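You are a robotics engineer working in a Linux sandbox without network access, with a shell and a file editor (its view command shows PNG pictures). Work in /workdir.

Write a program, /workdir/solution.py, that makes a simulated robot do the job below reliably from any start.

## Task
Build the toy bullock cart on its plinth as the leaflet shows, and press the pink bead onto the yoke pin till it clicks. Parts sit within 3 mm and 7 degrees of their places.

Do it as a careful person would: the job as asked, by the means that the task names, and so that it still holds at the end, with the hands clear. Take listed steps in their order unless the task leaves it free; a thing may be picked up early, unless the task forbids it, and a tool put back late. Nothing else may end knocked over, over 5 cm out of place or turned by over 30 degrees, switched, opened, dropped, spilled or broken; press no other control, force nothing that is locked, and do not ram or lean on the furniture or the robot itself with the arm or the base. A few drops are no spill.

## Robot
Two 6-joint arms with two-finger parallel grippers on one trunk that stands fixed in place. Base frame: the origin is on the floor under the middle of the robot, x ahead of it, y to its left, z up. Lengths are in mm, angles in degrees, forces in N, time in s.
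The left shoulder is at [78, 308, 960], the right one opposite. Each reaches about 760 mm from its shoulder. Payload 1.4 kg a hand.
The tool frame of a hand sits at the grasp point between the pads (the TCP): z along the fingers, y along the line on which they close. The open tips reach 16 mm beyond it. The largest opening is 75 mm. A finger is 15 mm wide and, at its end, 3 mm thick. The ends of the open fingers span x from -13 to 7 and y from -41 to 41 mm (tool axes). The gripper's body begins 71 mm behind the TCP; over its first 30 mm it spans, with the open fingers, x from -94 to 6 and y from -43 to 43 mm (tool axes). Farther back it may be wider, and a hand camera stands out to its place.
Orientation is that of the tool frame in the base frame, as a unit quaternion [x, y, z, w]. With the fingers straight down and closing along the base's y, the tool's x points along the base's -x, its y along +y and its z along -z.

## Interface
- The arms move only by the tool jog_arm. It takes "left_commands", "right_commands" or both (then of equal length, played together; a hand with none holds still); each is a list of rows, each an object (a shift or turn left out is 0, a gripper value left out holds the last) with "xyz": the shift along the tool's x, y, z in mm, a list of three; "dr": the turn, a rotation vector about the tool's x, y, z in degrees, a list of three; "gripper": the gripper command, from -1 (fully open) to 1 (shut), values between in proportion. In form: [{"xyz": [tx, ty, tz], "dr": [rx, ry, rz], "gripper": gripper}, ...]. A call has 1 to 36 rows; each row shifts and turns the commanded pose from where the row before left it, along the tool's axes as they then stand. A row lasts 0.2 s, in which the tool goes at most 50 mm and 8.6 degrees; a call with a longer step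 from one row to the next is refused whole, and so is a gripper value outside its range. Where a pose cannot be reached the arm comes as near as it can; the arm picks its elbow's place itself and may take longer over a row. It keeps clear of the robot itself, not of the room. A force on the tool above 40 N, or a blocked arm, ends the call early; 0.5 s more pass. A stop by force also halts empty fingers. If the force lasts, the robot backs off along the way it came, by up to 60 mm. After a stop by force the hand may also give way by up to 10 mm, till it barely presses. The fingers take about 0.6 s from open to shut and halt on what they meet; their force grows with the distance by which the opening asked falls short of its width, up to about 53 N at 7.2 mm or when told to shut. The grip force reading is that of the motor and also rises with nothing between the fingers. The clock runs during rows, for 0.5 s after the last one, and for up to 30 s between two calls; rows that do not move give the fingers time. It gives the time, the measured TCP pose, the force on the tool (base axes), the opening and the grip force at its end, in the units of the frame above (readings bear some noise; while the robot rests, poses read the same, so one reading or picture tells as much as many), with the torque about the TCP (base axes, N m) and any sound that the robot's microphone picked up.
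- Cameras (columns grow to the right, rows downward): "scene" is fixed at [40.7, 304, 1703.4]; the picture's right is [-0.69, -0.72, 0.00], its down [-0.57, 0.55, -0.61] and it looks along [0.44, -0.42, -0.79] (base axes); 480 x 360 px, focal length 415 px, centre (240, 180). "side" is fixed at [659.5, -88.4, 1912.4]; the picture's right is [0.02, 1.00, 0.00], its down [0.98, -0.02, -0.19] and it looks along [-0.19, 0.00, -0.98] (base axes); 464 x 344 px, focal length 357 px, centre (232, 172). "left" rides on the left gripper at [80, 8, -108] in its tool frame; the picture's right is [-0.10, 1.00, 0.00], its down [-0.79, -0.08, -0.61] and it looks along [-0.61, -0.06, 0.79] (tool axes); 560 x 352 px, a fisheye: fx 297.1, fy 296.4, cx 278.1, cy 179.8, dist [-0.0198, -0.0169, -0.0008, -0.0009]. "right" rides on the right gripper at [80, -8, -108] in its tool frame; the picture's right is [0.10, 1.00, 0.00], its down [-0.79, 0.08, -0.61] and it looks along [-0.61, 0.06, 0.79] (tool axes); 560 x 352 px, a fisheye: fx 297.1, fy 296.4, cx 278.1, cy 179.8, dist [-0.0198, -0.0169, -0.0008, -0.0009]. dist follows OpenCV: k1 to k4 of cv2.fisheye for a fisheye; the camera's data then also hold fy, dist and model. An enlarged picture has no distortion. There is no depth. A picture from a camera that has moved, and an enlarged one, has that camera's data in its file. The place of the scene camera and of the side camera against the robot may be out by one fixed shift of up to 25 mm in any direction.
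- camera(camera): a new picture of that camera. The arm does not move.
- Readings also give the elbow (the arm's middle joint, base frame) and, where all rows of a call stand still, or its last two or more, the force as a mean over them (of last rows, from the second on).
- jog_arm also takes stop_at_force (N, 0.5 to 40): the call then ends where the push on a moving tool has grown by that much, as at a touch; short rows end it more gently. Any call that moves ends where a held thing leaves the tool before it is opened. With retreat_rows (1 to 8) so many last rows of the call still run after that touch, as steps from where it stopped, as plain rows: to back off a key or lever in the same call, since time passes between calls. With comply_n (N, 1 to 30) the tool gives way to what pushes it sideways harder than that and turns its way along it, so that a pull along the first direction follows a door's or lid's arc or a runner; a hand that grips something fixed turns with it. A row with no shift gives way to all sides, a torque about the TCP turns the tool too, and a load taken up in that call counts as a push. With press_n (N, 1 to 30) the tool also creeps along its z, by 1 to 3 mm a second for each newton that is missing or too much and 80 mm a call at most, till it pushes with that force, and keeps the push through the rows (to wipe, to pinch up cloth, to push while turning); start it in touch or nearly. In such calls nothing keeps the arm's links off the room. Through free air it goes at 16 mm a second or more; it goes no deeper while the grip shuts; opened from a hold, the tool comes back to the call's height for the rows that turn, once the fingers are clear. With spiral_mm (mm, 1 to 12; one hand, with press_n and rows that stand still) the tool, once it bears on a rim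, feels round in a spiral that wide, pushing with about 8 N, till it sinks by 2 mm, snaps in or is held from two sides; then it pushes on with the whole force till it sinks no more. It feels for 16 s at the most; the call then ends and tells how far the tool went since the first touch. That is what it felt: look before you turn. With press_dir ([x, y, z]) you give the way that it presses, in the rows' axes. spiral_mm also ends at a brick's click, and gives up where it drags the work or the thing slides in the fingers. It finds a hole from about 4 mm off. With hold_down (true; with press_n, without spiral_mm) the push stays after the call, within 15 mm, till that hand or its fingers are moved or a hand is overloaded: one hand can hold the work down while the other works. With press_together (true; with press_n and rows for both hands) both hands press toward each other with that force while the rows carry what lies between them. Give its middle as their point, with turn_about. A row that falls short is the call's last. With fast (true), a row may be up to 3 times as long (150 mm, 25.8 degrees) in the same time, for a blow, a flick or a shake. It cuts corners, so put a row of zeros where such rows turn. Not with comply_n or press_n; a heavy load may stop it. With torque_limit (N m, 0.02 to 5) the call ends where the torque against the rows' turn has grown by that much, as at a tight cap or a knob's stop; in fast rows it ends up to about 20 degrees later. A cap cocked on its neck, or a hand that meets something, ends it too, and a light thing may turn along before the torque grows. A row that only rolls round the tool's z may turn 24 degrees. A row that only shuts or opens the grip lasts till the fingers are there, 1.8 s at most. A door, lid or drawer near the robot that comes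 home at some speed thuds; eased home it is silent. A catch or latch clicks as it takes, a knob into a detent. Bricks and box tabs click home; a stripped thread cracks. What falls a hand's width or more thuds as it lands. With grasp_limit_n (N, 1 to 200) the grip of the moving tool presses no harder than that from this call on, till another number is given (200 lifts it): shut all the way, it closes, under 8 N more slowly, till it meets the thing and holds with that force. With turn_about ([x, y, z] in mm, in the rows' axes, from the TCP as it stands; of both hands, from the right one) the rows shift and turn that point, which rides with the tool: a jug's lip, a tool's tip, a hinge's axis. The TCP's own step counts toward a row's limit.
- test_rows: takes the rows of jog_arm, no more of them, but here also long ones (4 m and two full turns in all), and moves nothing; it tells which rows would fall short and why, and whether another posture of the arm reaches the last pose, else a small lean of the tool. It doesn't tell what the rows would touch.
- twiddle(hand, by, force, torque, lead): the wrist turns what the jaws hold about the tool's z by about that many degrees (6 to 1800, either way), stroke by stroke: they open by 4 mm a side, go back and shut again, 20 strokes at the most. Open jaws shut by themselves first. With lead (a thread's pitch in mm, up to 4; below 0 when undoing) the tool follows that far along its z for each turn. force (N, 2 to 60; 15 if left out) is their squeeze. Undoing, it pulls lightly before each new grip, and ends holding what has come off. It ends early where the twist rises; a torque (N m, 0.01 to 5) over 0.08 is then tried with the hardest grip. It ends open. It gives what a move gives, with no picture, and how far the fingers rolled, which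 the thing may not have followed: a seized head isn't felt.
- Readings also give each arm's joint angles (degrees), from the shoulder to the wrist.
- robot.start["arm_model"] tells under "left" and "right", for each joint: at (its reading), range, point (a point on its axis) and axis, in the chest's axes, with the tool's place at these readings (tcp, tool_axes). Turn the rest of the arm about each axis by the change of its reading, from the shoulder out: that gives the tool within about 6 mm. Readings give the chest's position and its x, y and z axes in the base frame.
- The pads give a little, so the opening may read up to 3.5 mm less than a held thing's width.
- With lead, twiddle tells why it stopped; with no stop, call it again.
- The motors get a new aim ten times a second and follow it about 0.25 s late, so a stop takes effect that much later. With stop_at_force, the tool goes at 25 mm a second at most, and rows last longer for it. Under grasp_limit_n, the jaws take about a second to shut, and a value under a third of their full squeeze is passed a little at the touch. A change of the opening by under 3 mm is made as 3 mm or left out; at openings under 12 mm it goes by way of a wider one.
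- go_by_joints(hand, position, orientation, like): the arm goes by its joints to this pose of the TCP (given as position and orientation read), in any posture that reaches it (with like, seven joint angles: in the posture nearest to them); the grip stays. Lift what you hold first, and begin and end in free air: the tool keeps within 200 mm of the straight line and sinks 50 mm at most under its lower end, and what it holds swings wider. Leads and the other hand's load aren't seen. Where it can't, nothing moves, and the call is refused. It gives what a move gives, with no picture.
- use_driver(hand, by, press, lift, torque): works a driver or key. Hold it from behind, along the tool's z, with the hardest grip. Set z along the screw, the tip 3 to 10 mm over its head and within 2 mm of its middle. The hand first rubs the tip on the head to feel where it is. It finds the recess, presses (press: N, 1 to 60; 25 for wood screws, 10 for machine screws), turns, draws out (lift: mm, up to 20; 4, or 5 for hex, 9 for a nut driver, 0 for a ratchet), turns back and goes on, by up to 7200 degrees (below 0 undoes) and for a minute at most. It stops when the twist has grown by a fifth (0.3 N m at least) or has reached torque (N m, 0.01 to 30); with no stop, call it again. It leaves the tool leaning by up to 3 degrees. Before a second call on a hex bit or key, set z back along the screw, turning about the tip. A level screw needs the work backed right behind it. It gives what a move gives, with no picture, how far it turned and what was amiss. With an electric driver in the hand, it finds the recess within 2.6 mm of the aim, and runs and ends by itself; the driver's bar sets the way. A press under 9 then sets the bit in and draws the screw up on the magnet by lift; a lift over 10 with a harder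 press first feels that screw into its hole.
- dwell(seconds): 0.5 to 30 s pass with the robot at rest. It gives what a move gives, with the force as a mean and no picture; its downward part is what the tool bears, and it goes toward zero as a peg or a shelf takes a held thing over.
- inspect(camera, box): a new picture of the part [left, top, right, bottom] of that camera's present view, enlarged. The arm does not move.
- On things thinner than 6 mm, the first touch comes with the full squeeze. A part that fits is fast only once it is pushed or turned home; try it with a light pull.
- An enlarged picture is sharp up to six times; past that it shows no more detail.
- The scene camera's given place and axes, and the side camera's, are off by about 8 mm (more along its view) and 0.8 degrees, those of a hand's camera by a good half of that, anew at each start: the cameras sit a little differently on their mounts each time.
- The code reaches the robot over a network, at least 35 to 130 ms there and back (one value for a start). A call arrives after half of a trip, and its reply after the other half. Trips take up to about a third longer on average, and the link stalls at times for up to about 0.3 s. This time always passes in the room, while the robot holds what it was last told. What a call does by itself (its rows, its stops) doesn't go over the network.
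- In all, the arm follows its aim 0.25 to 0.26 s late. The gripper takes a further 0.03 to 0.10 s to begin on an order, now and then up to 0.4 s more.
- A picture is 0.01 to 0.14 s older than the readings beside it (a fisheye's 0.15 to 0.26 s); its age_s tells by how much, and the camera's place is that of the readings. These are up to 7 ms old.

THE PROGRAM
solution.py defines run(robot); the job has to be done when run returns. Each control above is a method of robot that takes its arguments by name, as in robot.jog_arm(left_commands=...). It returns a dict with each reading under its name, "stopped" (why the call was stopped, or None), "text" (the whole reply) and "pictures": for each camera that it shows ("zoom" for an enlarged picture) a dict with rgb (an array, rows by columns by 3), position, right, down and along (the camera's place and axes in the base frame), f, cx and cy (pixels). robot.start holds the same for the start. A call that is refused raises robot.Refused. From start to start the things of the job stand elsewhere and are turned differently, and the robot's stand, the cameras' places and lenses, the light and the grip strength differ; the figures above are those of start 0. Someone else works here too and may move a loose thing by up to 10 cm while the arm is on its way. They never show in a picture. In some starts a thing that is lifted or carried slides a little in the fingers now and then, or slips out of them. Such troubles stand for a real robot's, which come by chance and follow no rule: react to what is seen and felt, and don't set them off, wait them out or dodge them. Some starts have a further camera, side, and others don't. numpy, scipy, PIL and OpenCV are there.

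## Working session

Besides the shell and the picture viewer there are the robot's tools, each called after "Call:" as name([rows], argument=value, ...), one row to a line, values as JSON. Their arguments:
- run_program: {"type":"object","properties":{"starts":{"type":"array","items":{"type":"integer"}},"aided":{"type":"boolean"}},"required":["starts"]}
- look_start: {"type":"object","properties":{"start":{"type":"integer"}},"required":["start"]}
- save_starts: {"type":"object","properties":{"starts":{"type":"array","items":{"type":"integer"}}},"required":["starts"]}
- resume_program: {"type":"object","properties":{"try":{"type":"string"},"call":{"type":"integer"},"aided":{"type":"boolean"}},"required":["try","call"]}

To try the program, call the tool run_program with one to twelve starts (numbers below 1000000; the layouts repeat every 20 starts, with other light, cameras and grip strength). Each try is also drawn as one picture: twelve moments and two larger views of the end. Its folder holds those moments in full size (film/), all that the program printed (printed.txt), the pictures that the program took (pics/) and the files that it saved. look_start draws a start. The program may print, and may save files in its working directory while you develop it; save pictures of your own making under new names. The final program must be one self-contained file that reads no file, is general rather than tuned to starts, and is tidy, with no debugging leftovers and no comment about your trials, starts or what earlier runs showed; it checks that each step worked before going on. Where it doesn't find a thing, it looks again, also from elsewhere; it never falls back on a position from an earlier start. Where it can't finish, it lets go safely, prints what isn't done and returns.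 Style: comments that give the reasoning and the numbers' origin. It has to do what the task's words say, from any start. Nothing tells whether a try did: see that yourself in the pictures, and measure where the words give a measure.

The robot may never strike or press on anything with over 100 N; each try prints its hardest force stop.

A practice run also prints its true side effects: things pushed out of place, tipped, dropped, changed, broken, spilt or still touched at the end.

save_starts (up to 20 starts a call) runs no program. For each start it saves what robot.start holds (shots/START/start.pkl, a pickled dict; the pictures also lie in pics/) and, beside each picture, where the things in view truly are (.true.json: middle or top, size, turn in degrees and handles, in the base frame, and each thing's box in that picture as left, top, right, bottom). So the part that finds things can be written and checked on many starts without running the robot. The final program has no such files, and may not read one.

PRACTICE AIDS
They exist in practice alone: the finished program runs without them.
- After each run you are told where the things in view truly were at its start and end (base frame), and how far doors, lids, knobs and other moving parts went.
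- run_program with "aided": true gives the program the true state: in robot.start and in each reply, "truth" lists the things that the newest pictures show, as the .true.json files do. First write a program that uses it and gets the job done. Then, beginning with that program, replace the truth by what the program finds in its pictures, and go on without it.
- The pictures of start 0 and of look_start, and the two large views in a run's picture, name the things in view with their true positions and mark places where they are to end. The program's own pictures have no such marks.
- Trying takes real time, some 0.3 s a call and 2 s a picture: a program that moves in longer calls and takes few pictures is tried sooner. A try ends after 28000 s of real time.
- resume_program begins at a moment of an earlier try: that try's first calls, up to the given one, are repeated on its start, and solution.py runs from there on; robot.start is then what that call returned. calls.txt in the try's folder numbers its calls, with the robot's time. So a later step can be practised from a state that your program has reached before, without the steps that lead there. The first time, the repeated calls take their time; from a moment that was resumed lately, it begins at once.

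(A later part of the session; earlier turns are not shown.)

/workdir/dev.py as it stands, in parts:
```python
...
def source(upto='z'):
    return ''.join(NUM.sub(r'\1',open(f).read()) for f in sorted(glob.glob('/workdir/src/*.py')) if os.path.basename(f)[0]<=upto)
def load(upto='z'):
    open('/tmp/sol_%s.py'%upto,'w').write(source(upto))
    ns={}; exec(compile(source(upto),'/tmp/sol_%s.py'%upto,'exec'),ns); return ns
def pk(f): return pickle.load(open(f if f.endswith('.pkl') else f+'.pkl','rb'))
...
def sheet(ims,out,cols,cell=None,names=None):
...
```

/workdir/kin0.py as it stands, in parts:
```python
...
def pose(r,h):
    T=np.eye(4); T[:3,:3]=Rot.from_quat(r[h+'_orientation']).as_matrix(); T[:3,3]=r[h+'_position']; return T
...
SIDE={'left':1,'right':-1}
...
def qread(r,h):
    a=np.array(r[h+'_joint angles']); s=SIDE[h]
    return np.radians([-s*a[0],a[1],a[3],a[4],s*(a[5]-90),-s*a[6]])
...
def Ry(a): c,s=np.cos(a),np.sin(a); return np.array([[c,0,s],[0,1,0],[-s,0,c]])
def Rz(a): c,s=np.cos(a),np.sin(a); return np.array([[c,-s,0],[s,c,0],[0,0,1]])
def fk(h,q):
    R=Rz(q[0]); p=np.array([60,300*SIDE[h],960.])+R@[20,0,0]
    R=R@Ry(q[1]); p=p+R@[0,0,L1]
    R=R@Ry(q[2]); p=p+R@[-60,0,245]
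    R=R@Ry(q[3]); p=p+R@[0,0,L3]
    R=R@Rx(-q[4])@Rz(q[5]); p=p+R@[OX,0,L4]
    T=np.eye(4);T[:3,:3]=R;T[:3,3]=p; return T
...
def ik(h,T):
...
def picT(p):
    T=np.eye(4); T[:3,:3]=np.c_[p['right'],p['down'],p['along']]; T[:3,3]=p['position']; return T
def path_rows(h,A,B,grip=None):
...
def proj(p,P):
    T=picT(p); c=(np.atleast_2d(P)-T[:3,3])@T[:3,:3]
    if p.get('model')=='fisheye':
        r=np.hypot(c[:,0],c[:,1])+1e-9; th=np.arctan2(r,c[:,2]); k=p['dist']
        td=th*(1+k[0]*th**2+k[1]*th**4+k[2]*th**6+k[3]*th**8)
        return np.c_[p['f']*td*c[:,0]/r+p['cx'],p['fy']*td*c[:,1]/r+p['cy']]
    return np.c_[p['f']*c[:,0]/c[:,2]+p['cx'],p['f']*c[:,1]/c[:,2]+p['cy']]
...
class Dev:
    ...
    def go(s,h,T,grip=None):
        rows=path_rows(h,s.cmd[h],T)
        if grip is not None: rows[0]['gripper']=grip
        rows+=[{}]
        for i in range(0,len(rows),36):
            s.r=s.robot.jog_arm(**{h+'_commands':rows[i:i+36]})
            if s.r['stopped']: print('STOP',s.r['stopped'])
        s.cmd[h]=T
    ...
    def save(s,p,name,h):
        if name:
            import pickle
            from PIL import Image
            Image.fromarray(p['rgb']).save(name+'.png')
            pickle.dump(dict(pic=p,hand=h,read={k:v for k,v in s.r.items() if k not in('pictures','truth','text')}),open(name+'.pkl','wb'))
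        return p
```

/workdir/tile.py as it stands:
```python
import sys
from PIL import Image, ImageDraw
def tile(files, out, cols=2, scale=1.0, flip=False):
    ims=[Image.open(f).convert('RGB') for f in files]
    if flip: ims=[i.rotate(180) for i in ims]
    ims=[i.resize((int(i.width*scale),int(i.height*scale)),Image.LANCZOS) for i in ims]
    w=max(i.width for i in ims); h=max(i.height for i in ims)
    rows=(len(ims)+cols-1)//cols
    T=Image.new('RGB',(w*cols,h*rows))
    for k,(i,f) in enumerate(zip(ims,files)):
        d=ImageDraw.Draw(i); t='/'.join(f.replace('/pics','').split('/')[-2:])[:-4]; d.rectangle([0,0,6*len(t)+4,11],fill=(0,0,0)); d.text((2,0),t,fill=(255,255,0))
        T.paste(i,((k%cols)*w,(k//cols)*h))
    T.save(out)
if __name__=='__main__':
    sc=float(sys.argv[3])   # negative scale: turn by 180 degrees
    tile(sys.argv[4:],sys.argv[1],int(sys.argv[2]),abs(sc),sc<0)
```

```bash
cd /workdir && cat > /tmp/t1.py <<'EOF'
import sys; sys.path.insert(0,'/workdir')
from dev import *
from kin0 import *
np.set_printoptions(suppress=True,linewidth=200,precision=2)
for run in ('014_start0','014_start4'):
  for k in range(4):
    P=[pk(f'runs/{run}/p{k}_{j}') for j in range(9)]
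    g=[cv2.cvtColor(p['pic']['rgb'],cv2.COLOR_RGB2GRAY).astype(np.float32) for p in P]
    out=[]
    for j in range(9):
        w=cv2.createHanningWindow((560,400),cv2.CV_32F)
        s,_=cv2.phaseCorrelate(g[-1][160:],g[j][160:],w)
        T=picT(P[j]['pic']); U=picT(P[-1]['pic'])
        out.append('(%.2f %.2f | %.2f %.1f)'%(*(np.degrees(np.array(s)/P[j]['pic']['f'])),np.degrees(Rot.from_matrix(T[:3,:3].T@U[:3,:3]).magnitude()),np.linalg.norm(T[:3,3]-U[:3,3])))
    print(run,k,*out)
print({k:v for k,v in P[0]['pic'].items() if k!='rgb'})
EOF
python /tmp/t1.py; cat runs/014_start0/calls.txt | head -20
```

```text
014_start0 0 (0.00 -0.00 | 0.11 1.3) (0.01 -0.01 | 0.38 1.1) (0.00 0.01 | 0.51 1.6) (-0.00 0.00 | 0.47 1.5) (0.01 0.14 | 0.05 0.2) (0.01 0.02 | 0.04 0.2) (0.00 0.02 | 0.03 0.2) (0.00 0.01 | 0.02 0.1) (0.00 0.00 | 0.00 0.0)
014_start0 1 (-0.01 -0.00 | 0.59 2.8) (-0.01 0.00 | 0.27 2.3) (0.01 0.02 | 0.38 2.6) (-0.00 -0.01 | 0.41 2.7) (-0.00 0.01 | 0.39 2.5) (-0.01 0.01 | 0.41 2.6) (0.01 -0.01 | 0.02 0.3) (0.01 -0.00 | 0.01 0.1) (-0.00 -0.00 | 0.00 0.0)
014_start0 2 (0.02 0.01 | 0.25 1.2) (-0.02 0.28 | 0.05 0.4) (-0.03 0.04 | 0.05 0.4) (-0.03 0.04 | 0.05 0.3) (-0.03 0.04 | 0.05 0.3) (-0.02 0.04 | 0.04 0.3) (-0.01 0.02 | 0.03 0.2) (-0.01 0.01 | 0.01 0.2) (0.00 -0.00 | 0.00 0.0)
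014_start0 3 (-0.08 -0.10 | 0.10 0.9) (-0.06 -0.01 | 0.10 0.4) (-0.07 0.03 | 0.05 0.5) (-0.07 -0.00 | 0.05 0.5) (-0.07 -0.01 | 0.05 0.5) (-0.07 -0.00 | 0.05 0.4) (-0.03 -0.00 | 0.03 0.2) (-0.01 0.00 | 0.01 0.1) (0.00 0.00 | 0.00 0.0)
014_start4 0 (-0.16 0.15 | 0.13 0.2) (-0.09 0.12 | 0.06 0.2) (-0.07 0.11 | 0.05 0.2) (-0.07 0.11 | 0.05 0.2) (-0.07 0.10 | 0.04 0.1) (-0.07 0.10 | 0.04 0.1) (-0.02 0.05 | 0.02 0.1) (-0.01 0.02 | 0.01 0.1) (0.00 0.00 | 0.00 0.0)
014_start4 1 (-0.00 0.01 | 0.21 0.4) (-0.01 0.19 | 0.03 0.3) (-0.02 0.01 | 0.03 0.3) (-0.02 0.01 | 0.03 0.3) (-0.02 0.01 | 0.03 0.3) (-0.02 0.01 | 0.03 0.3) (-0.01 0.01 | 0.02 0.2) (-0.00 0.00 | 0.01 0.1) (0.00 0.00 | 0.00 0.0)
014_start4 2 (-0.13 -0.74 | 0.07 0.3) (-0.02 0.02 | 0.05 0.2) (-0.02 0.08 | 0.05 0.2) (-0.02 0.05 | 0.05 0.2) (-0.01 0.05 | 0.04 0.2) (-0.01 0.04 | 0.04 0.2) (-0.01 0.02 | 0.03 0.1) (-0.00 0.01 | 0.01 0.0) (0.00 0.00 | 0.00 0.0)
014_start4 3 (-0.09 0.03 | 0.25 0.5) (-0.02 0.01 | 0.08 0.4) (-0.00 0.02 | 0.05 0.3) (-0.00 0.01 | 0.05 0.3) (-0.00 0.02 | 0.04 0.3) (-0.00 0.01 | 0.04 0.3) (-0.00 0.01 | 0.03 0.2) (-0.00 -0.00 | 0.01 0.1) (0.00 0.00 | 0.00 0.0)
{'position': array([520.8, 401.2, 993.6]), 'right': array([1.  , 0.09, 0.02]), 'down': array([ 0.06, -0.78,  0.62]), 'along': array([ 0.07, -0.62, -0.78]), 'f': 446.8, 'cx': 275.2, 'cy': 322.7, 'age_s': 0.223}
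1 3.2 s jog_arm
2 3.3 s inspect
3 3.5 s inspect
4 3.8 s inspect
5 4.0 s inspect
6 4.3 s inspect
7 4.6 s inspect
8 6.4 s dwell
9 6.4 s inspect
10 8.2 s dwell
11 8.2 s inspect
12 10.0 s dwell
13 10.1 s inspect
14 11.8 s dwell
15 13.4 s jog_arm
16 13.4 s inspect
17 13.7 s inspect
18 14.0 s inspect
19 14.2 s inspect
20 14.4 s inspect
```

```bash
cd /workdir && python tile.py t1 6 -0.45 runs/014_start0/p0_{0,1,2,3,4,8}.png runs/014_start0/p1_{0,1,2,3,5,8}.png && ls v | head -50
```

```text
Traceback (most recent call last):
KeyError: ''

The above exception was the direct cause of the following exception:

Traceback (most recent call last):
  File "/workdir/tile.py", line 16, in <module>
    tile(sys.argv[4:],sys.argv[1],int(sys.argv[2]),abs(sc),sc<0)
    ~~~~^^^^^^^^^^^^^^^^^^^^^^^^^^^^^^^^^^^^^^^^^^^^^^^^^^^^^^^^
  File "/workdir/tile.py", line 13, in tile
    T.save(out)
    ~~~~~~^^^^^
ValueError: unknown file extension: 
```

View /workdir/v/t1.png

```text
The path /workdir/v/t1.png does not exist. Please provide a valid path.
```

```bash
cd /workdir && python tile.py v/t1.png 6 -0.45 runs/014_start0/p0_{0,1,2,3,4,8}.png runs/014_start0/p1_{0,1,2,3,5,8}.png
```

```text
(no output)
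```

View /workdir/v/t1.png

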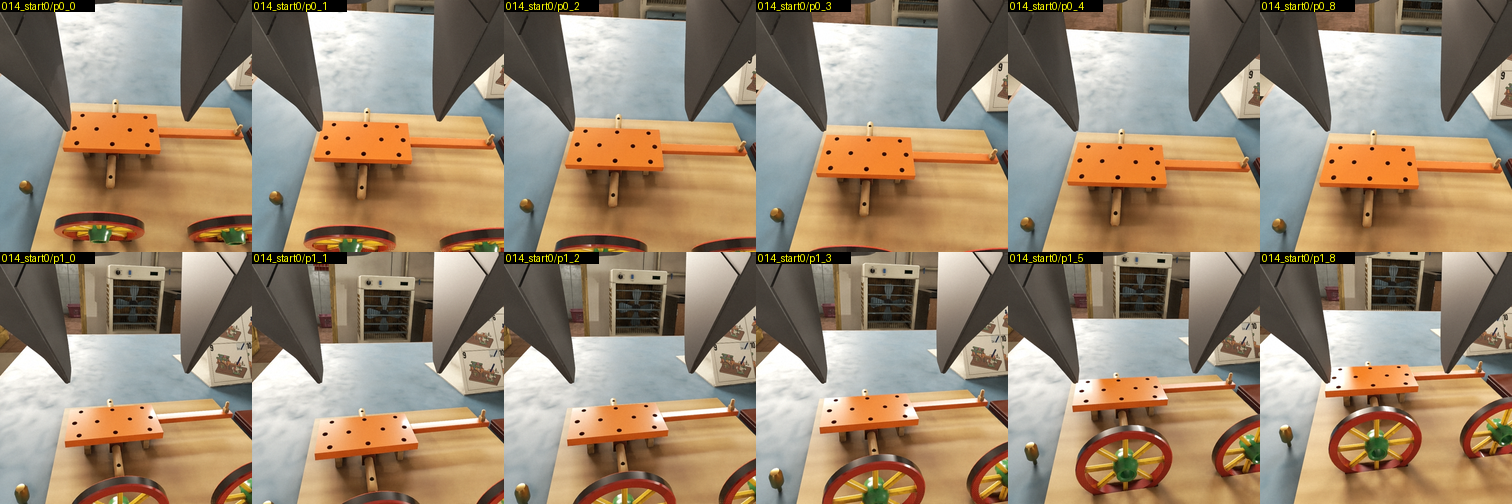

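```bash
cd /workdir && cat > /tmp/t1.py <<'EOF'
import sys; sys.path.insert(0,'/workdir')
from dev import *
from kin0 import *
np.set_printoptions(suppress=True,linewidth=200,precision=2)
for run in sys.argv[1:]:
  for k in range(12):
    fs=sorted(glob.glob(f'runs/{run}/p{k}_*.pkl'))
    if not fs: continue
    P=[pk(f) for f in fs]
    g=[cv2.cvtColor(p['pic']['rgb'],cv2.COLOR_RGB2GRAY) for p in P]
    out=[]
    m=np.zeros((560,560),np.uint8); m[:280]=1
    c=cv2.goodFeaturesToTrack(g[-1],100,0.02,8,mask=m)
    for j in range(len(P)):
        n,st,_=cv2.calcOpticalFlowPyrLK(g[-1],g[j],c,None,maxLevel=5)
        s=np.median((n-c)[st[:,0]>0,0],0)
        T=picT(P[j]['pic']); U=picT(P[-1]['pic'])
        out.append('(%.1f %.1f|%.1f)'%(*(np.degrees(np.array(s)/P[j]['pic']['f'])),np.linalg.norm(T[:3,3]-U[:3,3])))
    print(run[4:],k,np.degrees(qread(P[-1]['read'],P[-1]['hand'])).round().astype(int),*out)
EOF
python /tmp/t1.py 014_start0 014_start4
```

```text
start0 0 [-4 54 33 77  0 -9] (-0.6 9.6|1.3) (-0.5 6.8|1.1) (-0.3 4.9|1.6) (-0.2 2.6|1.5) (0.0 0.3|0.2) (0.0 0.1|0.2) (0.0 0.0|0.2) (0.0 0.0|0.1) (0.0 0.0|0.0)
start0 1 [ -2  18 106  26  -4   1] (-0.6 -11.9|2.8) (-0.9 -10.0|2.3) (-1.4 -12.5|2.6) (-1.1 -12.7|2.7) (-0.8 -10.0|2.5) (-0.4 -5.2|2.6) (0.1 -0.0|0.3) (0.0 -0.0|0.1) (0.0 0.0|0.0)
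start0 2 [-4 53 50 76 -1 -4] (-0.0 2.1|1.2) (-0.1 0.4|0.4) (-0.1 0.1|0.4) (-0.1 0.1|0.3) (-0.1 0.1|0.3) (-0.1 0.1|0.3) (-0.0 0.0|0.2) (-0.0 0.0|0.2) (0.0 0.0|0.0)
start0 3 [-5 46 65 59  0 -5] (-0.1 0.0|0.9) (-0.1 0.0|0.4) (-0.2 0.0|0.5) (-0.2 -0.0|0.5) (-0.1 -0.0|0.5) (-0.1 -0.0|0.4) (-0.1 -0.0|0.2) (-0.0 -0.0|0.1) (0.0 0.0|0.0)
start4 0 [ 3 53 51 80  1  2] (-0.1 0.2|0.2) (-0.1 0.2|0.2) (-0.1 0.2|0.2) (-0.1 0.2|0.2) (-0.1 0.1|0.1) (-0.1 0.1|0.1) (-0.0 0.1|0.1) (-0.0 0.0|0.1) (0.0 0.0|0.0)
start4 1 [ 3 37 81 39  0  2] (0.1 1.0|0.4) (-0.1 0.2|0.3) (-0.1 0.0|0.3) (-0.1 0.0|0.3) (-0.1 0.0|0.3) (-0.1 0.0|0.3) (-0.0 0.0|0.2) (-0.0 0.0|0.1) (0.0 0.0|0.0)
start4 2 [ 2 46 62 67  0  2] (-0.2 -1.1|0.3) (-0.1 0.1|0.2) (-0.0 0.1|0.2) (-0.0 0.1|0.2) (-0.0 0.1|0.2) (-0.0 0.1|0.2) (-0.0 0.1|0.1) (-0.0 0.0|0.0) (0.0 0.0|0.0)
start4 3 [-3 50 54 74  0 77] (0.1 0.1|0.5) (0.0 0.1|0.4) (0.1 0.1|0.3) (0.1 0.1|0.3) (0.1 0.1|0.3) (0.0 0.1|0.3) (0.0 0.0|0.2) (0.0 0.0|0.1) (0.0 0.0|0.0)
```

```bash
cd /workdir
ls runs/010_start0 runs/009_start0 runs/008_start6; python tile.py v/t1.png 3 1 runs/010_start3/scene_{R,M,L}.png runs/011_start12/scene_{R,M,L}.png; python tile.py v/t2.png 4 -0.6 runs/009_start0/g*_a.png; cat runs/008_start6/printed.txt | head -20
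```

```text
runs/008_start6:
a.pkl
a.png
b.pkl
b.png
c.pkl
c.png
calls.txt
d.pkl
d.png
film
film.png
pics
printed.txt
solution.py

runs/009_start0:
calls.txt
film
film.png
g0_a.pkl
g0_a.png
g0_b.pkl
g0_b.png
g1_a.pkl
g1_a.png
g1_b.pkl
g1_b.png
g1_c.pkl
g1_c.png
g2_a.pkl
g2_a.png
g2_b.pkl
g2_b.png
g3_a.pkl
g3_a.png
g3_b.pkl
g3_b.png
own_half.pkl
own_half.png
own_open.pkl
own_open.png
own_shut.pkl
own_shut.png
pics
printed.txt
solution.py

runs/010_start0:
calls.txt
film
film.png
pics
printed.txt
scene_L.pkl
scene_L.png
scene_M.pkl
scene_M.png
scene_R.pkl
scene_R.png
side_L.pkl
side_L.png
side_M.pkl
side_M.png
side_R.pkl
side_R.png
solution.py
above [470.2, -92.0, 889.3] [-2.9, -2.0, -0.4] 74.9 0.1
at [468.7, -92.2, 802.4] [3.5, 2.0, 2.0] 74.9 0.0
shut [468.5, -92.0, 801.8] [6.4, 4.2, 3.6] 14.6 53.0
up [465.2, -94.7, 812.1] [-6.8, -3.3, -5.2] 14.6 52.8
dwell [464.6, -95.3, 812.6] [-7.0, -3.2, -4.9] 14.6 52.7
turned [401.9, -97.6, 805.9] [5.3, 4.0, -4.8] 14.6 52.7
down [401.9, -98.3, 800.4] [4.7, 0.8, 6.4] 14.6 52.7
```

View /workdir/v/t1.png

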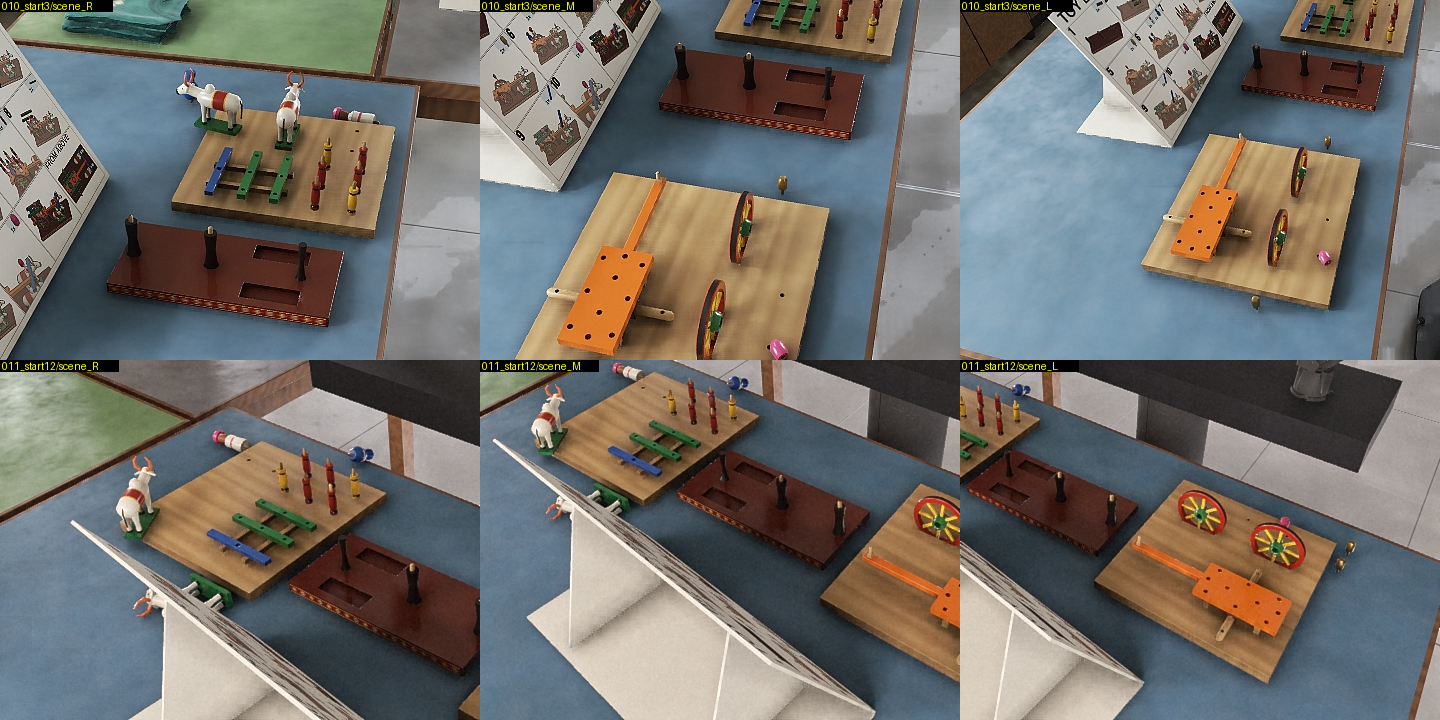

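View /workdir/v/t2.png

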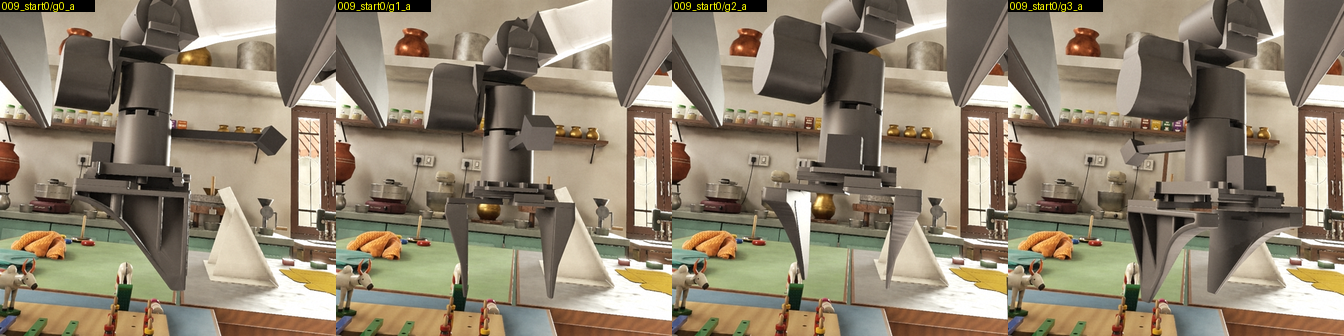

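```bash
cd /workdir && cat > /tmp/l1.py <<'EOF'
import sys; sys.path.insert(0,'/workdir')
from dev import *
from kin0 import *
ims=[];names=[]
for s in range(20):
    S=pickle.load(open(f'shots/{s}/start.pkl','rb'))
    p=S['pictures'].get('side') or S['pictures']['scene']
    xs,ys=np.meshgrid(np.arange(1100,200,-3.),np.arange(650,-700,-3.),indexing='ij')
    uv=proj(p,np.c_[xs.ravel(),ys.ravel(),np.full(xs.size,742)]).astype(np.float32).reshape(*xs.shape,2)
    im=cv2.remap(p['rgb'],uv[...,0],uv[...,1],cv2.INTER_LINEAR)
    for x in (300,500,700,900): im[(1100-x)//3,::6]=(255,255,0)
    for y in (-500,0,500): im[::6,(650-y)//3]=(255,255,0)
    ims.append(im); names.append('%d %s'%(s,np.round(p['position']).astype(int)))
sheet(ims,'t1',4,400,names)
EOF
python /tmp/l1.py
```

```text
(no output)
```

View /workdir/v/t1.png

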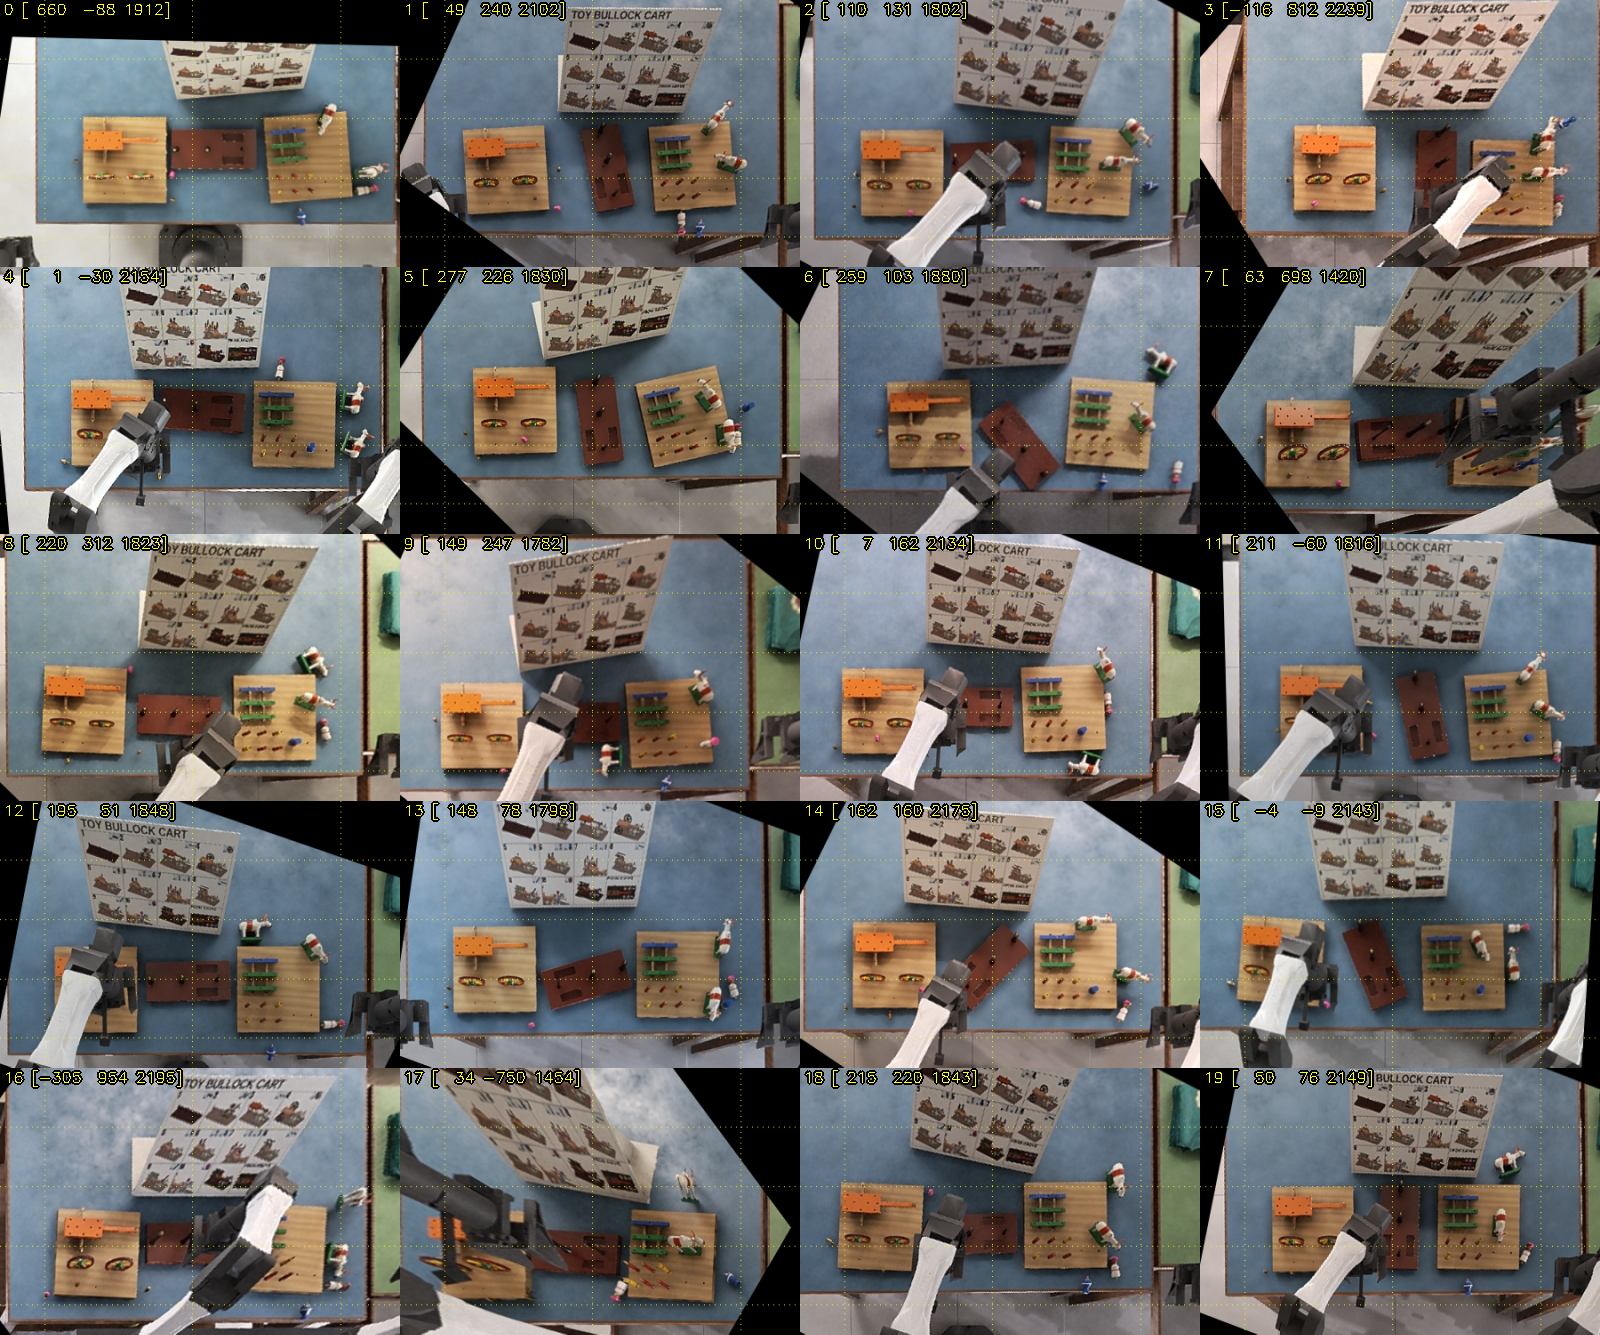

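```bash
cd /workdir && cat fit.py | head -90; cat > /tmp/k1.py <<'EOF'
import sys; sys.path.insert(0,'/workdir')
from dev import *
from kin0 import *
np.set_printoptions(suppress=True,linewidth=200,precision=4)
for s in (0,3,7,12,17):
    S=pickle.load(open(f'shots/{s}/start.pkl','rb'))
    for h in SIDE:
        p=S['pictures'][h]
        C=np.linalg.inv(pose(S,h))@picT(p)
        print(s,h,(fk(h,qread(S,h))-pose(S,h))[:3,3].round(1),C[:3,3].round(1),C[:3,2],p['f'],p['cx'],p['rgb'].shape)
    print(S['chest position'],[(k,v['rgb'].shape,v['f']) for k,v in S['pictures'].items() if k not in SIDE])
print({k:v for k,v in p.items() if k!='rgb'}); print([k for k in S])
print(pk('runs/014_start0/p0_6')['read'])
EOF
python /tmp/k1.py
```

```text
import sys,time; sys.path.insert(0,'/workdir')
from dev import *
from kin0 import camT
import scipy.sparse as sp, scipy.sparse.linalg as spl
NS=load('c'); globals().update(NS)
PF='/workdir/src/b_parts.py'
SRC=open(PF).read(); theta=np.array([float(x) for x in NUM.findall(SRC)])
where=[]
for m in NUM.finditer(SRC):
    ls=SRC.rfind('\n',0,m.start())+1
    where.append(None if SRC[ls]!=' ' else re.findall(r'def (\w+)',SRC[:m.start()])[-1])
cnt=iter(range(10**6)); CODE=compile(NUM.sub(lambda m:'TH[%d]'%next(cnt),SRC),'parts','exec')
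KINDS={n:(n+'_shape',()) for n in 'plinth bed wheel linchpin churn driver bead rail yoke bullock left_tray right_tray'.split()}
KINDS.update(red=('stake_shape',('red',)),yellow=('stake_shape',('yellow',)),fp=('finger_shape',(1,)),fm=('finger_shape',(-1,)))
def build(th,only=None):
    ns=dict(NS); ns['TH']=th; exec(CODE,ns)
    return {k:ns[f](*a) for k,(f,a) in KINDS.items() if only in(None,'peg','tray_shape',f)},ns
S,PN=build(theta)
TABLE=Shape([box('table',(250,1100),(-900,900),(700,740))],80,80)
def picT(p):
    R=np.c_[p['right'],p['down'],p['along']]; return frame(Rotation.from_matrix(R).as_matrix(),p['position'])
def rz(d): return turn(Z,d*DEG)
class Sess:
    def __init__(s,start):
        s.B=B=Belief(); s.pics=[]; s.mount={}; s.start=start; s.tools={}
        t=Node(B,'table',TABLE); B.scenery.append(t); s.by={}
        s.f=[Node(B,k,S[k]) for k in('fp','fm')]
        T=truth(start); g=lambda n:[t for t in T if t['name'].endswith(n)]
        up=((.3,.3,.7),(.6,.6,.3))
        p=g('plinth')[0]; s.add('plinth',shift(*p['centre'][:2],740)@rz(p['yaw']),(.05,.05,.5),(.5,.5,.05))
        p=g('bed')[0]; A=shift(*p['centre'][:2],756)@rz(p['yaw']); s.add('bed',A@shift(-57,0,20),(.5,.5,.6),1)
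        tr=s.add('left_tray',A@shift(-57,0,0)@rz(90)@shift(-PN['BED_AT'][0],-PN['BED_AT'][1],0),(.05,.05,.7),(1,1,.1))
        for p in g('wheel'): s.add('wheel',shift(*p['centre'])@rz(p['yaw']+90)@turn(Y,90*DEG),1.5,.7)
        for p in g('stake'): s.add(p['name'].split()[0],shift(*p['centre'][:2],756),(.7,.7,.01),(.5,.5,.1))
        rails=sorted(g('rail'),key=lambda t:t['centre'][0])
        for p in rails: s.add('rail',shift(*p['centre'][:2],764)@rz(p['yaw']),*up)
        A=shift(*rails[0]['centre'][:2],756)@rz(rails[0]['yaw']+90)
        s.add('yoke',A@shift(90,0,8)@rz(90),(.3,.3,1),(2,2,.3))
        s.add('right_tray',A@shift(.5,-63,0),(.05,.05,.7),(1,1,.1))
        for p in g('bullock'):
            if p['tilt']==0: s.add('bullock',shift(*p['centre'][:2],p['foot_top_z'][0])@rz(p['yaw'])@shift(-13,0,0),(.3,.3,1),(2,2,.3))
        for p in g('linchpin'):
            if p['tilt']<10: s.add('linchpin',shift(*p['centre'])@shift(0,0,-3),(2,2,.01),.6)
        for p in g('churn'):
            if p['tilt']<10: s.add('churn',shift(*p['centre'])@shift(0,0,-19),(1,1,.01),.6)
    def add(s,k,T,deg,mm):
        b=Node(s.B,k,S[k]); b.put(None,T,np.array(deg),np.array(mm)); s.B.scenery.append(b); s.by.setdefault(k,[]).append(b); return b
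    def pic(s,f,use=None):
        d=pk('/workdir/runs/'+f); h=d['hand']; B=s.B
        if h not in s.mount:
            c=s.mount[h]=Node(B,'cam')
            if h in('left','right'): c.put(None,camT(h),.5,3.5)
            else: c.put(None,picT(d['pic']),.8,14)
        p=Picture(d['pic'],s.mount[h]); p.name=f; p.hand=h; p.use=use; p.tool=None; p.raw=d['pic']['rgb']; p.read=d['read']
        if h in('left','right'):
            T=picT(d['pic'])@inverse(camT(h)); p.T=T
            for T0,n in s.tools.get(h,[]):
                if np.linalg.norm(T0[:3,3]-T[:3,3])<1.5 and np.linalg.norm(rotvec(inverse(T0)@T))<.004: p.tool=n
            if p.tool is None:
                p.tool=Node(B,'tool'); p.tool.put(None,T,3.5,12); s.tools.setdefault(h,[]).append((T,p.tool))
            p.w=d['read'][h+'_grip_width']
        s.pics.append(p); return p
    def select(s,p):
        B=s.B; B.scenery=[b for b in B.scenery if b not in s.f]
        if p.tool is not None:
            p.camera.parent=p.tool
            for f,sd in zip(s.f,(1,-1)): f.parent=p.tool; f.local=shift(0,sd*p.w/2,0)
            B.scenery+=s.f
        return [b for b in B.scenery[1:] if p.use is None or b.name in p.use]
    def init(s,skip=()):
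        s.prior=s.B.spread.copy(); s.local0=[n.local.copy() for n in s.B.nodes]
        for p in s.pics:
            th=[b for b in s.select(p) if b.name not in skip]
            keep=s.B.spread.copy()
            p.res=s.B.track(p,th); s.B.spread=.2*keep+.8*s.B.spread
    def ray(s,p,u,v,z):
        s.select(p); r=p.rays(p.size[None]-1.-np.array([[u,v]]))[0]; e=p.camera.pose()[:3,3]; return e+r*(z-e[2])/r[2]
def solve(sessions,blur,free=None,reach=9,sig=1.5):
    global theta,S,PN
    Edges.REACH=reach
    D={k:[] for k in S}
    for i in range(len(theta)):
        if free is not None and not free(i): continue
        for eps in(1e-4,-1e-4):
            th=theta.copy(); th[i]+=eps; S2,_=build(th,where[i])
            ok=all(S2[k].creases.shape==S[k].creases.shape and S2[k].flanks.shape==S[k].flanks.shape for k in S2)
            if ok: break
        for k in S2:
            if ok and (abs(S2[k].creases-S[k].creases).max()>0 or (len(S[k].flanks) and abs(S2[k].flanks-S[k].flanks).max()>0)): D[k].append((i,eps,S2[k]))
    n=len(theta); Ht=np.eye(n)/sig**2; gt=np.zeros(n); back=[]; stats={}
0 left [ 0.4 -0.  -0. ] [  80.     7.8 -107.8] [-0.6093 -0.0604  0.7906] 297.1 278.1 (352, 560, 3)
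0 right [ 0.2  0.2 -0.3] [  79.6   -8.3 -107.2] [-0.6091  0.0588  0.7909] 297.1 278.1 (352, 560, 3)
[-0.1, 0.0, 960.0] [('scene', (360, 480, 3), 415.3), ('side', (344, 464, 3), 357.3)]
3 left [ 0.4 -0.1  0.4] [  79.5    7.9 -107.9] [-0.61   -0.0591  0.7902] 297.1 278.1 (352, 560, 3)
3 right [0.1 0.2 0. ] [  80.4   -6.9 -107. ] [-0.6093  0.0606  0.7905] 297.1 278.1 (352, 560, 3)
[-0.1, 0.0, 960.0] [('scene', (360, 480, 3), 351.1), ('side', (344, 464, 3), 472.6)]
7 left [ 0.2  0.2 -0.3] [  80.1    7.8 -107.9] [-0.608  -0.0595  0.7918] 297.1 278.1 (352, 560, 3)
7 right [-0.3  0.2  0.1] [  83.5   -8.3 -105.3] [-0.6075  0.0596  0.7921] 297.1 278.1 (352, 560, 3)
[-0.1, -0.2, 960.1] [('scene', (360, 480, 3), 486.4), ('side', (344, 464, 3), 436.6)]
12 left [-0.3 -0.   0.1] [  80.     7.5 -107.4] [-0.6099 -0.0576  0.7904] 297.1 278.1 (352, 560, 3)
12 right [-0.2 -0.2 -0.1] [  79.    -8.1 -107.2] [-0.6091  0.0593  0.7909] 297.1 278.1 (352, 560, 3)
[0.2, 0.0, 960.1] [('scene', (360, 480, 3), 399.3), ('side', (344, 464, 3), 397.6)]
17 left [0.1 0.1 0.2] [  80.     7.8 -107.9] [-0.6102 -0.0589  0.7901] 297.1 278.1 (352, 560, 3)
17 right [0.4 0.  0. ] [  78.7   -8.  -107.1] [-0.6086  0.0609  0.7912] 297.1 278.1 (352, 560, 3)
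[0.0, -0.1, 960.0] [('scene', (360, 480, 3), 377.1), ('side', (344, 464, 3), 403.0)]
{'position': array([ 219.1, -159.8, 1076.5]), 'right': array([-0.1032,  0.9947,  0.0104]), 'down': array([0.7908, 0.0758, 0.6074]), 'along': array([ 0.6034,  0.0709, -0.7943]), 'f': 297.1, 'cx': 278.1, 'cy': 179.8, 'fy': 296.4, 'dist': array([-0.0198, -0.0169, -0.0008, -0.0009]), 'model': 'fisheye', 'age_s': 0.235}
['stopped', 'text', 't', 'left_position', 'left_orientation', 'left_ft_force', 'left_moment', 'left_grip_width', 'left_finger_force', 'left_joint angles', 'left_elbow', 'right_position', 'right_orientation', 'right_ft_force', 'right_moment', 'right_grip_width', 'right_finger_force', 'right_joint angles', 'right_elbow', 'chest position', 'chest axes', 'pictures', 'arm_model']
{'stopped': None, 't': 6.4, 'left_position': [558.5, 257.5, 942.4], 'left_orientation': [-0.044, 0.99, -0.013, 0.136], 'left_ft_force': [-9.1, 0.4, -3.2], 'left_mean force': [-9.25, 0.76, -3.64], 'left_moment': [-0.05, -0.39, -0.07], 'left_grip_width': 74.9, 'left_finger_force': 0.0, 'left_joint angles': [4.2, 54.4, 0.0, 32.8, 77.0, 90.3, 9.3], 'left_elbow': [294.1, 282.9, 1113.8], 'right_position': [228.9, -490.4, 1019.8], 'right_orientation': [0.006, 1.0, -0.005, 0.0], 'right_ft_force': [-0.4, 0.8, -0.5], 'right_mean force': [-0.11, -0.24, 0.09], 'right_moment': [0.06, 0.03, 0.0], 'right_grip_width': 74.9, 'right_finger_force': 0.0, 'right_joint angles': [-41.6, 3.2, 0.0, 92.3, 84.1, 90.5, -40.9], 'right_elbow': [85.8, -323.2, 1224.0], 'chest position': [-0.1, 0.0, 960.0], 'chest axes': [[1.0, 0.0, 0.0], [0.0, 1.0, 0.0], [0.0, 0.0, 1.0]]}
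```

```bash
cd /workdir && cat > solution.py <<'EOF'
import numpy as np, sys, os, time, pickle
sys.path.insert(0,'/workdir')
from kin0 import *
def tool(P,az,tilt,roll=0):
    T=np.eye(4); T[:3,:3]=Rz(np.radians(az))@Ry(np.radians(180-tilt))@Rz(np.radians(roll)); T[:3,3]=P; return T
def run(robot):
    d=Dev(robot); s=int(os.getcwd().split('start')[-1]); rng=np.random.default_rng(s)
    h='left' if s==0 else 'right'
    T=tool([470,20,880],-30,25) if s==0 else tool([470,-60,880],30,20,40)
    d.go(h,T); d.r=robot.dwell(seconds=1.5)
    q0=ik(h,T); q=q0.copy(); v=np.zeros(6); sc=np.radians([.15,.35,.5,.5,.5,.5]); log=[]
    for k in range(90):
        v=0.6*v+sc*rng.normal(size=6)-0.08*(q-q0); q=q+v
        B=fk(h,q); rows=path_rows(h,d.cmd[h],B); d.cmd[h]=B
        d.r=robot.jog_arm(**{h+'_commands':rows+[{},{}]})
        z=robot.inspect(camera=h,box=[150,20,410,250])['pictures']['zoom']; d.save(z,'s%02d'%k,h)
        log.append(q.copy())
    np.save('cmd.npy',np.array(log)); print(d.r['text'])
EOF
```

```text
(no output)
```

Call:
run_program(starts=[0,4])

```text
start 0: the program ran to its end; ended at 134 s after 182 calls; force stops 0; side effects: none; picture: runs/015_start0/film.png
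truly, at the start (base frame, mm): cart plinth middle [581.0, -77.0, 777.0], turned -90.0 degrees; brass linchpin middle [542.0, 373.0, 755.0], turned 55.0 degrees; cart side rail middle [550.0, -324.0, 768.0], turned -85.0 degrees; cart wheel middle [495.0, 156.0, 785.0], turned -90.0 degrees; cart wheel middle [495.0, 281.0, 785.0], turned -90.0 degrees; brass linchpin middle [416.0, 55.0, 755.0], turned 15.0 degrees; cart side rail middle [595.0, -320.0, 768.0], turned -85.0 degrees; red cart stake middle [446.0, -341.0, 777.0], turned 95.0 degrees; wooden bullock middle [675.0, -431.0, 798.0], turned 155.0 degrees; yellow cart stake middle [442.0, -291.0, 777.0], turned 95.0 degrees; red cart stake middle [450.0, -391.0, 777.0], turned 95.0 degrees; red cart stake middle [492.0, -287.0, 777.0], turned 95.0 degrees; cart bed middle [610.0, 218.0, 782.0], turned -90.0 degrees; yellow cart stake middle [500.0, -386.0, 777.0], turned 95.0 degrees; red cart stake middle [496.0, -337.0, 777.0], turned 95.0 degrees; toy milk churn middle [359.0, -366.0, 753.0], turned -55.0 degrees
truly, at the end (base frame, mm): cart plinth middle [581.0, -77.0, 777.0], turned -90.0 degrees; brass linchpin middle [542.0, 373.0, 755.0], turned 55.0 degrees; cart side rail middle [550.0, -324.0, 768.0], turned -85.0 degrees; cart wheel middle [495.0, 156.0, 785.0], turned -90.0 degrees; cart wheel middle [495.0, 281.0, 785.0], turned -90.0 degrees; brass linchpin middle [416.0, 55.0, 755.0], turned 15.0 degrees; cart side rail middle [595.0, -320.0, 768.0], turned -85.0 degrees; red cart stake middle [446.0, -341.0, 777.0], turned 95.0 degrees; wooden bullock middle [675.0, -431.0, 798.0], turned 155.0 degrees; yellow cart stake middle [442.0, -291.0, 777.0], turned 95.0 degrees; red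 cart stake middle [450.0, -391.0, 777.0], turned 95.0 degrees; red cart stake middle [492.0, -287.0, 777.0], turned 95.0 degrees; cart bed middle [610.0, 218.0, 782.0], turned -90.0 degrees; yellow cart stake middle [500.0, -386.0, 777.0], turned 95.0 degrees; red cart stake middle [496.0, -337.0, 777.0], turned 95.0 degrees; toy milk churn middle [359.0, -366.0, 753.0], turned -55.0 degrees
t: 133.5
left_position: [468.5, 18.4, 863.9]
left_orientation: [0.242, 0.948, -0.058, 0.196]
left_ft_force: [-4.1, 2.9, -1.2]
left_mean force: [-4.27, 2.35, -1.05]
left_moment: [-0.04, -0.01, 0.01]
left_grip_width: 74.9
left_finger_force: 0.1
left_joint angles: [34.6, 41.3, 0.0, 75.5, 39.6, 91.6, 5.7]
left_elbow: [220.0, 190.0, 1157.9]
right_position: [228.9, -490.4, 1019.7]
right_orientation: [0.006, 1.0, -0.005, 0.0]
right_ft_force: [-0.5, 0.2, 0.1]
right_mean force: [-0.11, -0.19, -0.03]
right_moment: [0.03, 0.03, -0.02]
right_grip_width: 74.9
right_finger_force: 0.1
right_joint angles: [-41.6, 3.2, 0.0, 92.3, 84.1, 90.5, -40.9]
right_elbow: [85.8, -323.2, 1224.0]
left joints allow a turn about the tool's z of: [120.0, -110.0]
chest position: [-0.1, 0.0, 960.0]
chest axes: [[1.0, 0.0, 0.0], [0.0, 1.0, 0.0], [0.0, 0.0, 1.0]]

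start 4: the program ran to its end; ended at 146 s after 182 calls; force stops 0; side effects: none; picture: runs/015_start4/film.png
truly, at the start (base frame, mm): cart plinth middle [588.0, -34.0, 777.0], turned -94.0 degrees; brass linchpin middle [421.0, 424.0, 746.0], turned 171.0 degrees; cart side rail middle [542.0, -274.0, 768.0], turned -91.0 degrees; cart wheel middle [497.0, 206.0, 785.0], turned -90.0 degrees; cart wheel middle [497.0, 331.0, 785.0], turned -90.0 degrees; brass linchpin middle [377.0, 110.0, 746.0], turned 78.0 degrees; cart side rail middle [587.0, -275.0, 768.0], turned -91.0 degrees; red cart stake middle [437.0, -280.0, 777.0], turned 89.0 degrees; wooden bullock middle [631.0, -539.0, 753.0], turned -7.0 degrees; yellow cart stake middle [438.0, -230.0, 777.0], turned 89.0 degrees; red cart stake middle [436.0, -330.0, 777.0], turned 89.0 degrees; red cart stake middle [488.0, -231.0, 777.0], turned 89.0 degrees; cart bed middle [612.0, 268.0, 782.0], turned -90.0 degrees; yellow cart stake middle [486.0, -331.0, 777.0], turned 89.0 degrees; red cart stake middle [487.0, -281.0, 777.0], turned 89.0 degrees; toy milk churn middle [455.0, -385.0, 775.0], turned 89.0 degrees
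truly, at the end (base frame, mm): cart plinth middle [588.0, -34.0, 777.0], turned -94.0 degrees; brass linchpin middle [421.0, 424.0, 746.0], turned 171.0 degrees; cart side rail middle [542.0, -274.0, 768.0], turned -91.0 degrees; cart wheel middle [497.0, 206.0, 785.0], turned -90.0 degrees; cart wheel middle [497.0, 331.0, 785.0], turned -90.0 degrees; brass linchpin middle [377.0, 110.0, 746.0], turned 78.0 degrees; cart side rail middle [587.0, -275.0, 768.0], turned -91.0 degrees; red cart stake middle [437.0, -280.0, 777.0], turned 89.0 degrees; wooden bullock middle [631.0, -539.0, 753.0], turned -7.0 degrees; yellow cart stake middle [438.0, -230.0, 777.0], turned 89.0 degrees; red cart stake middle [436.0, -330.0, 777.0], turned 89.0 degrees; red cart stake middle [488.0, -231.0, 777.0], turned 89.0 degrees; cart bed middle [612.0, 268.0, 782.0], turned -90.0 degrees; yellow cart stake middle [486.0, -331.0, 777.0], turned 89.0 degrees; red cart stake middle [487.0, -281.0, 777.0], turned 89.0 degrees; toy milk churn middle [455.0, -385.0, 775.0], turned 89.0 degrees
t: 145.9
left_position: [313.9, 119.8, 969.1]
left_orientation: [0.002, 1.0, 0.004, 0.004]
left_ft_force: [-0.2, 0.4, 0.0]
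left_mean force: [-0.09, 0.24, -0.26]
left_moment: [0.02, -0.01, -0.01]
left_grip_width: 75.1
left_finger_force: 0.2
left_joint angles: [31.5, 16.7, 0.0, 87.7, 75.5, 90.6, 31.2]
left_elbow: [141.9, 250.0, 1213.2]
right_position: [473.1, -48.5, 883.9]
right_orientation: [0.086, 0.979, 0.121, 0.138]
right_ft_force: [-3.3, -2.2, 0.2]
right_mean force: [-4.11, -2.32, 0.31]
right_moment: [0.01, 0.12, -0.01]
right_grip_width: 75.1
right_finger_force: 0.0
right_joint angles: [27.0, 37.9, 0.0, 77.1, 44.1, 86.7, 37.7]
right_elbow: [222.2, -216.7, 1167.9]
right joints allow a turn about the tool's z of: [80.0, -160.0]
chest position: [-0.1, -0.0, 960.0]
chest axes: [[1.0, 0.0, 0.0], [0.0, 1.0, 0.0], [0.0, 0.0, 1.0]]
```

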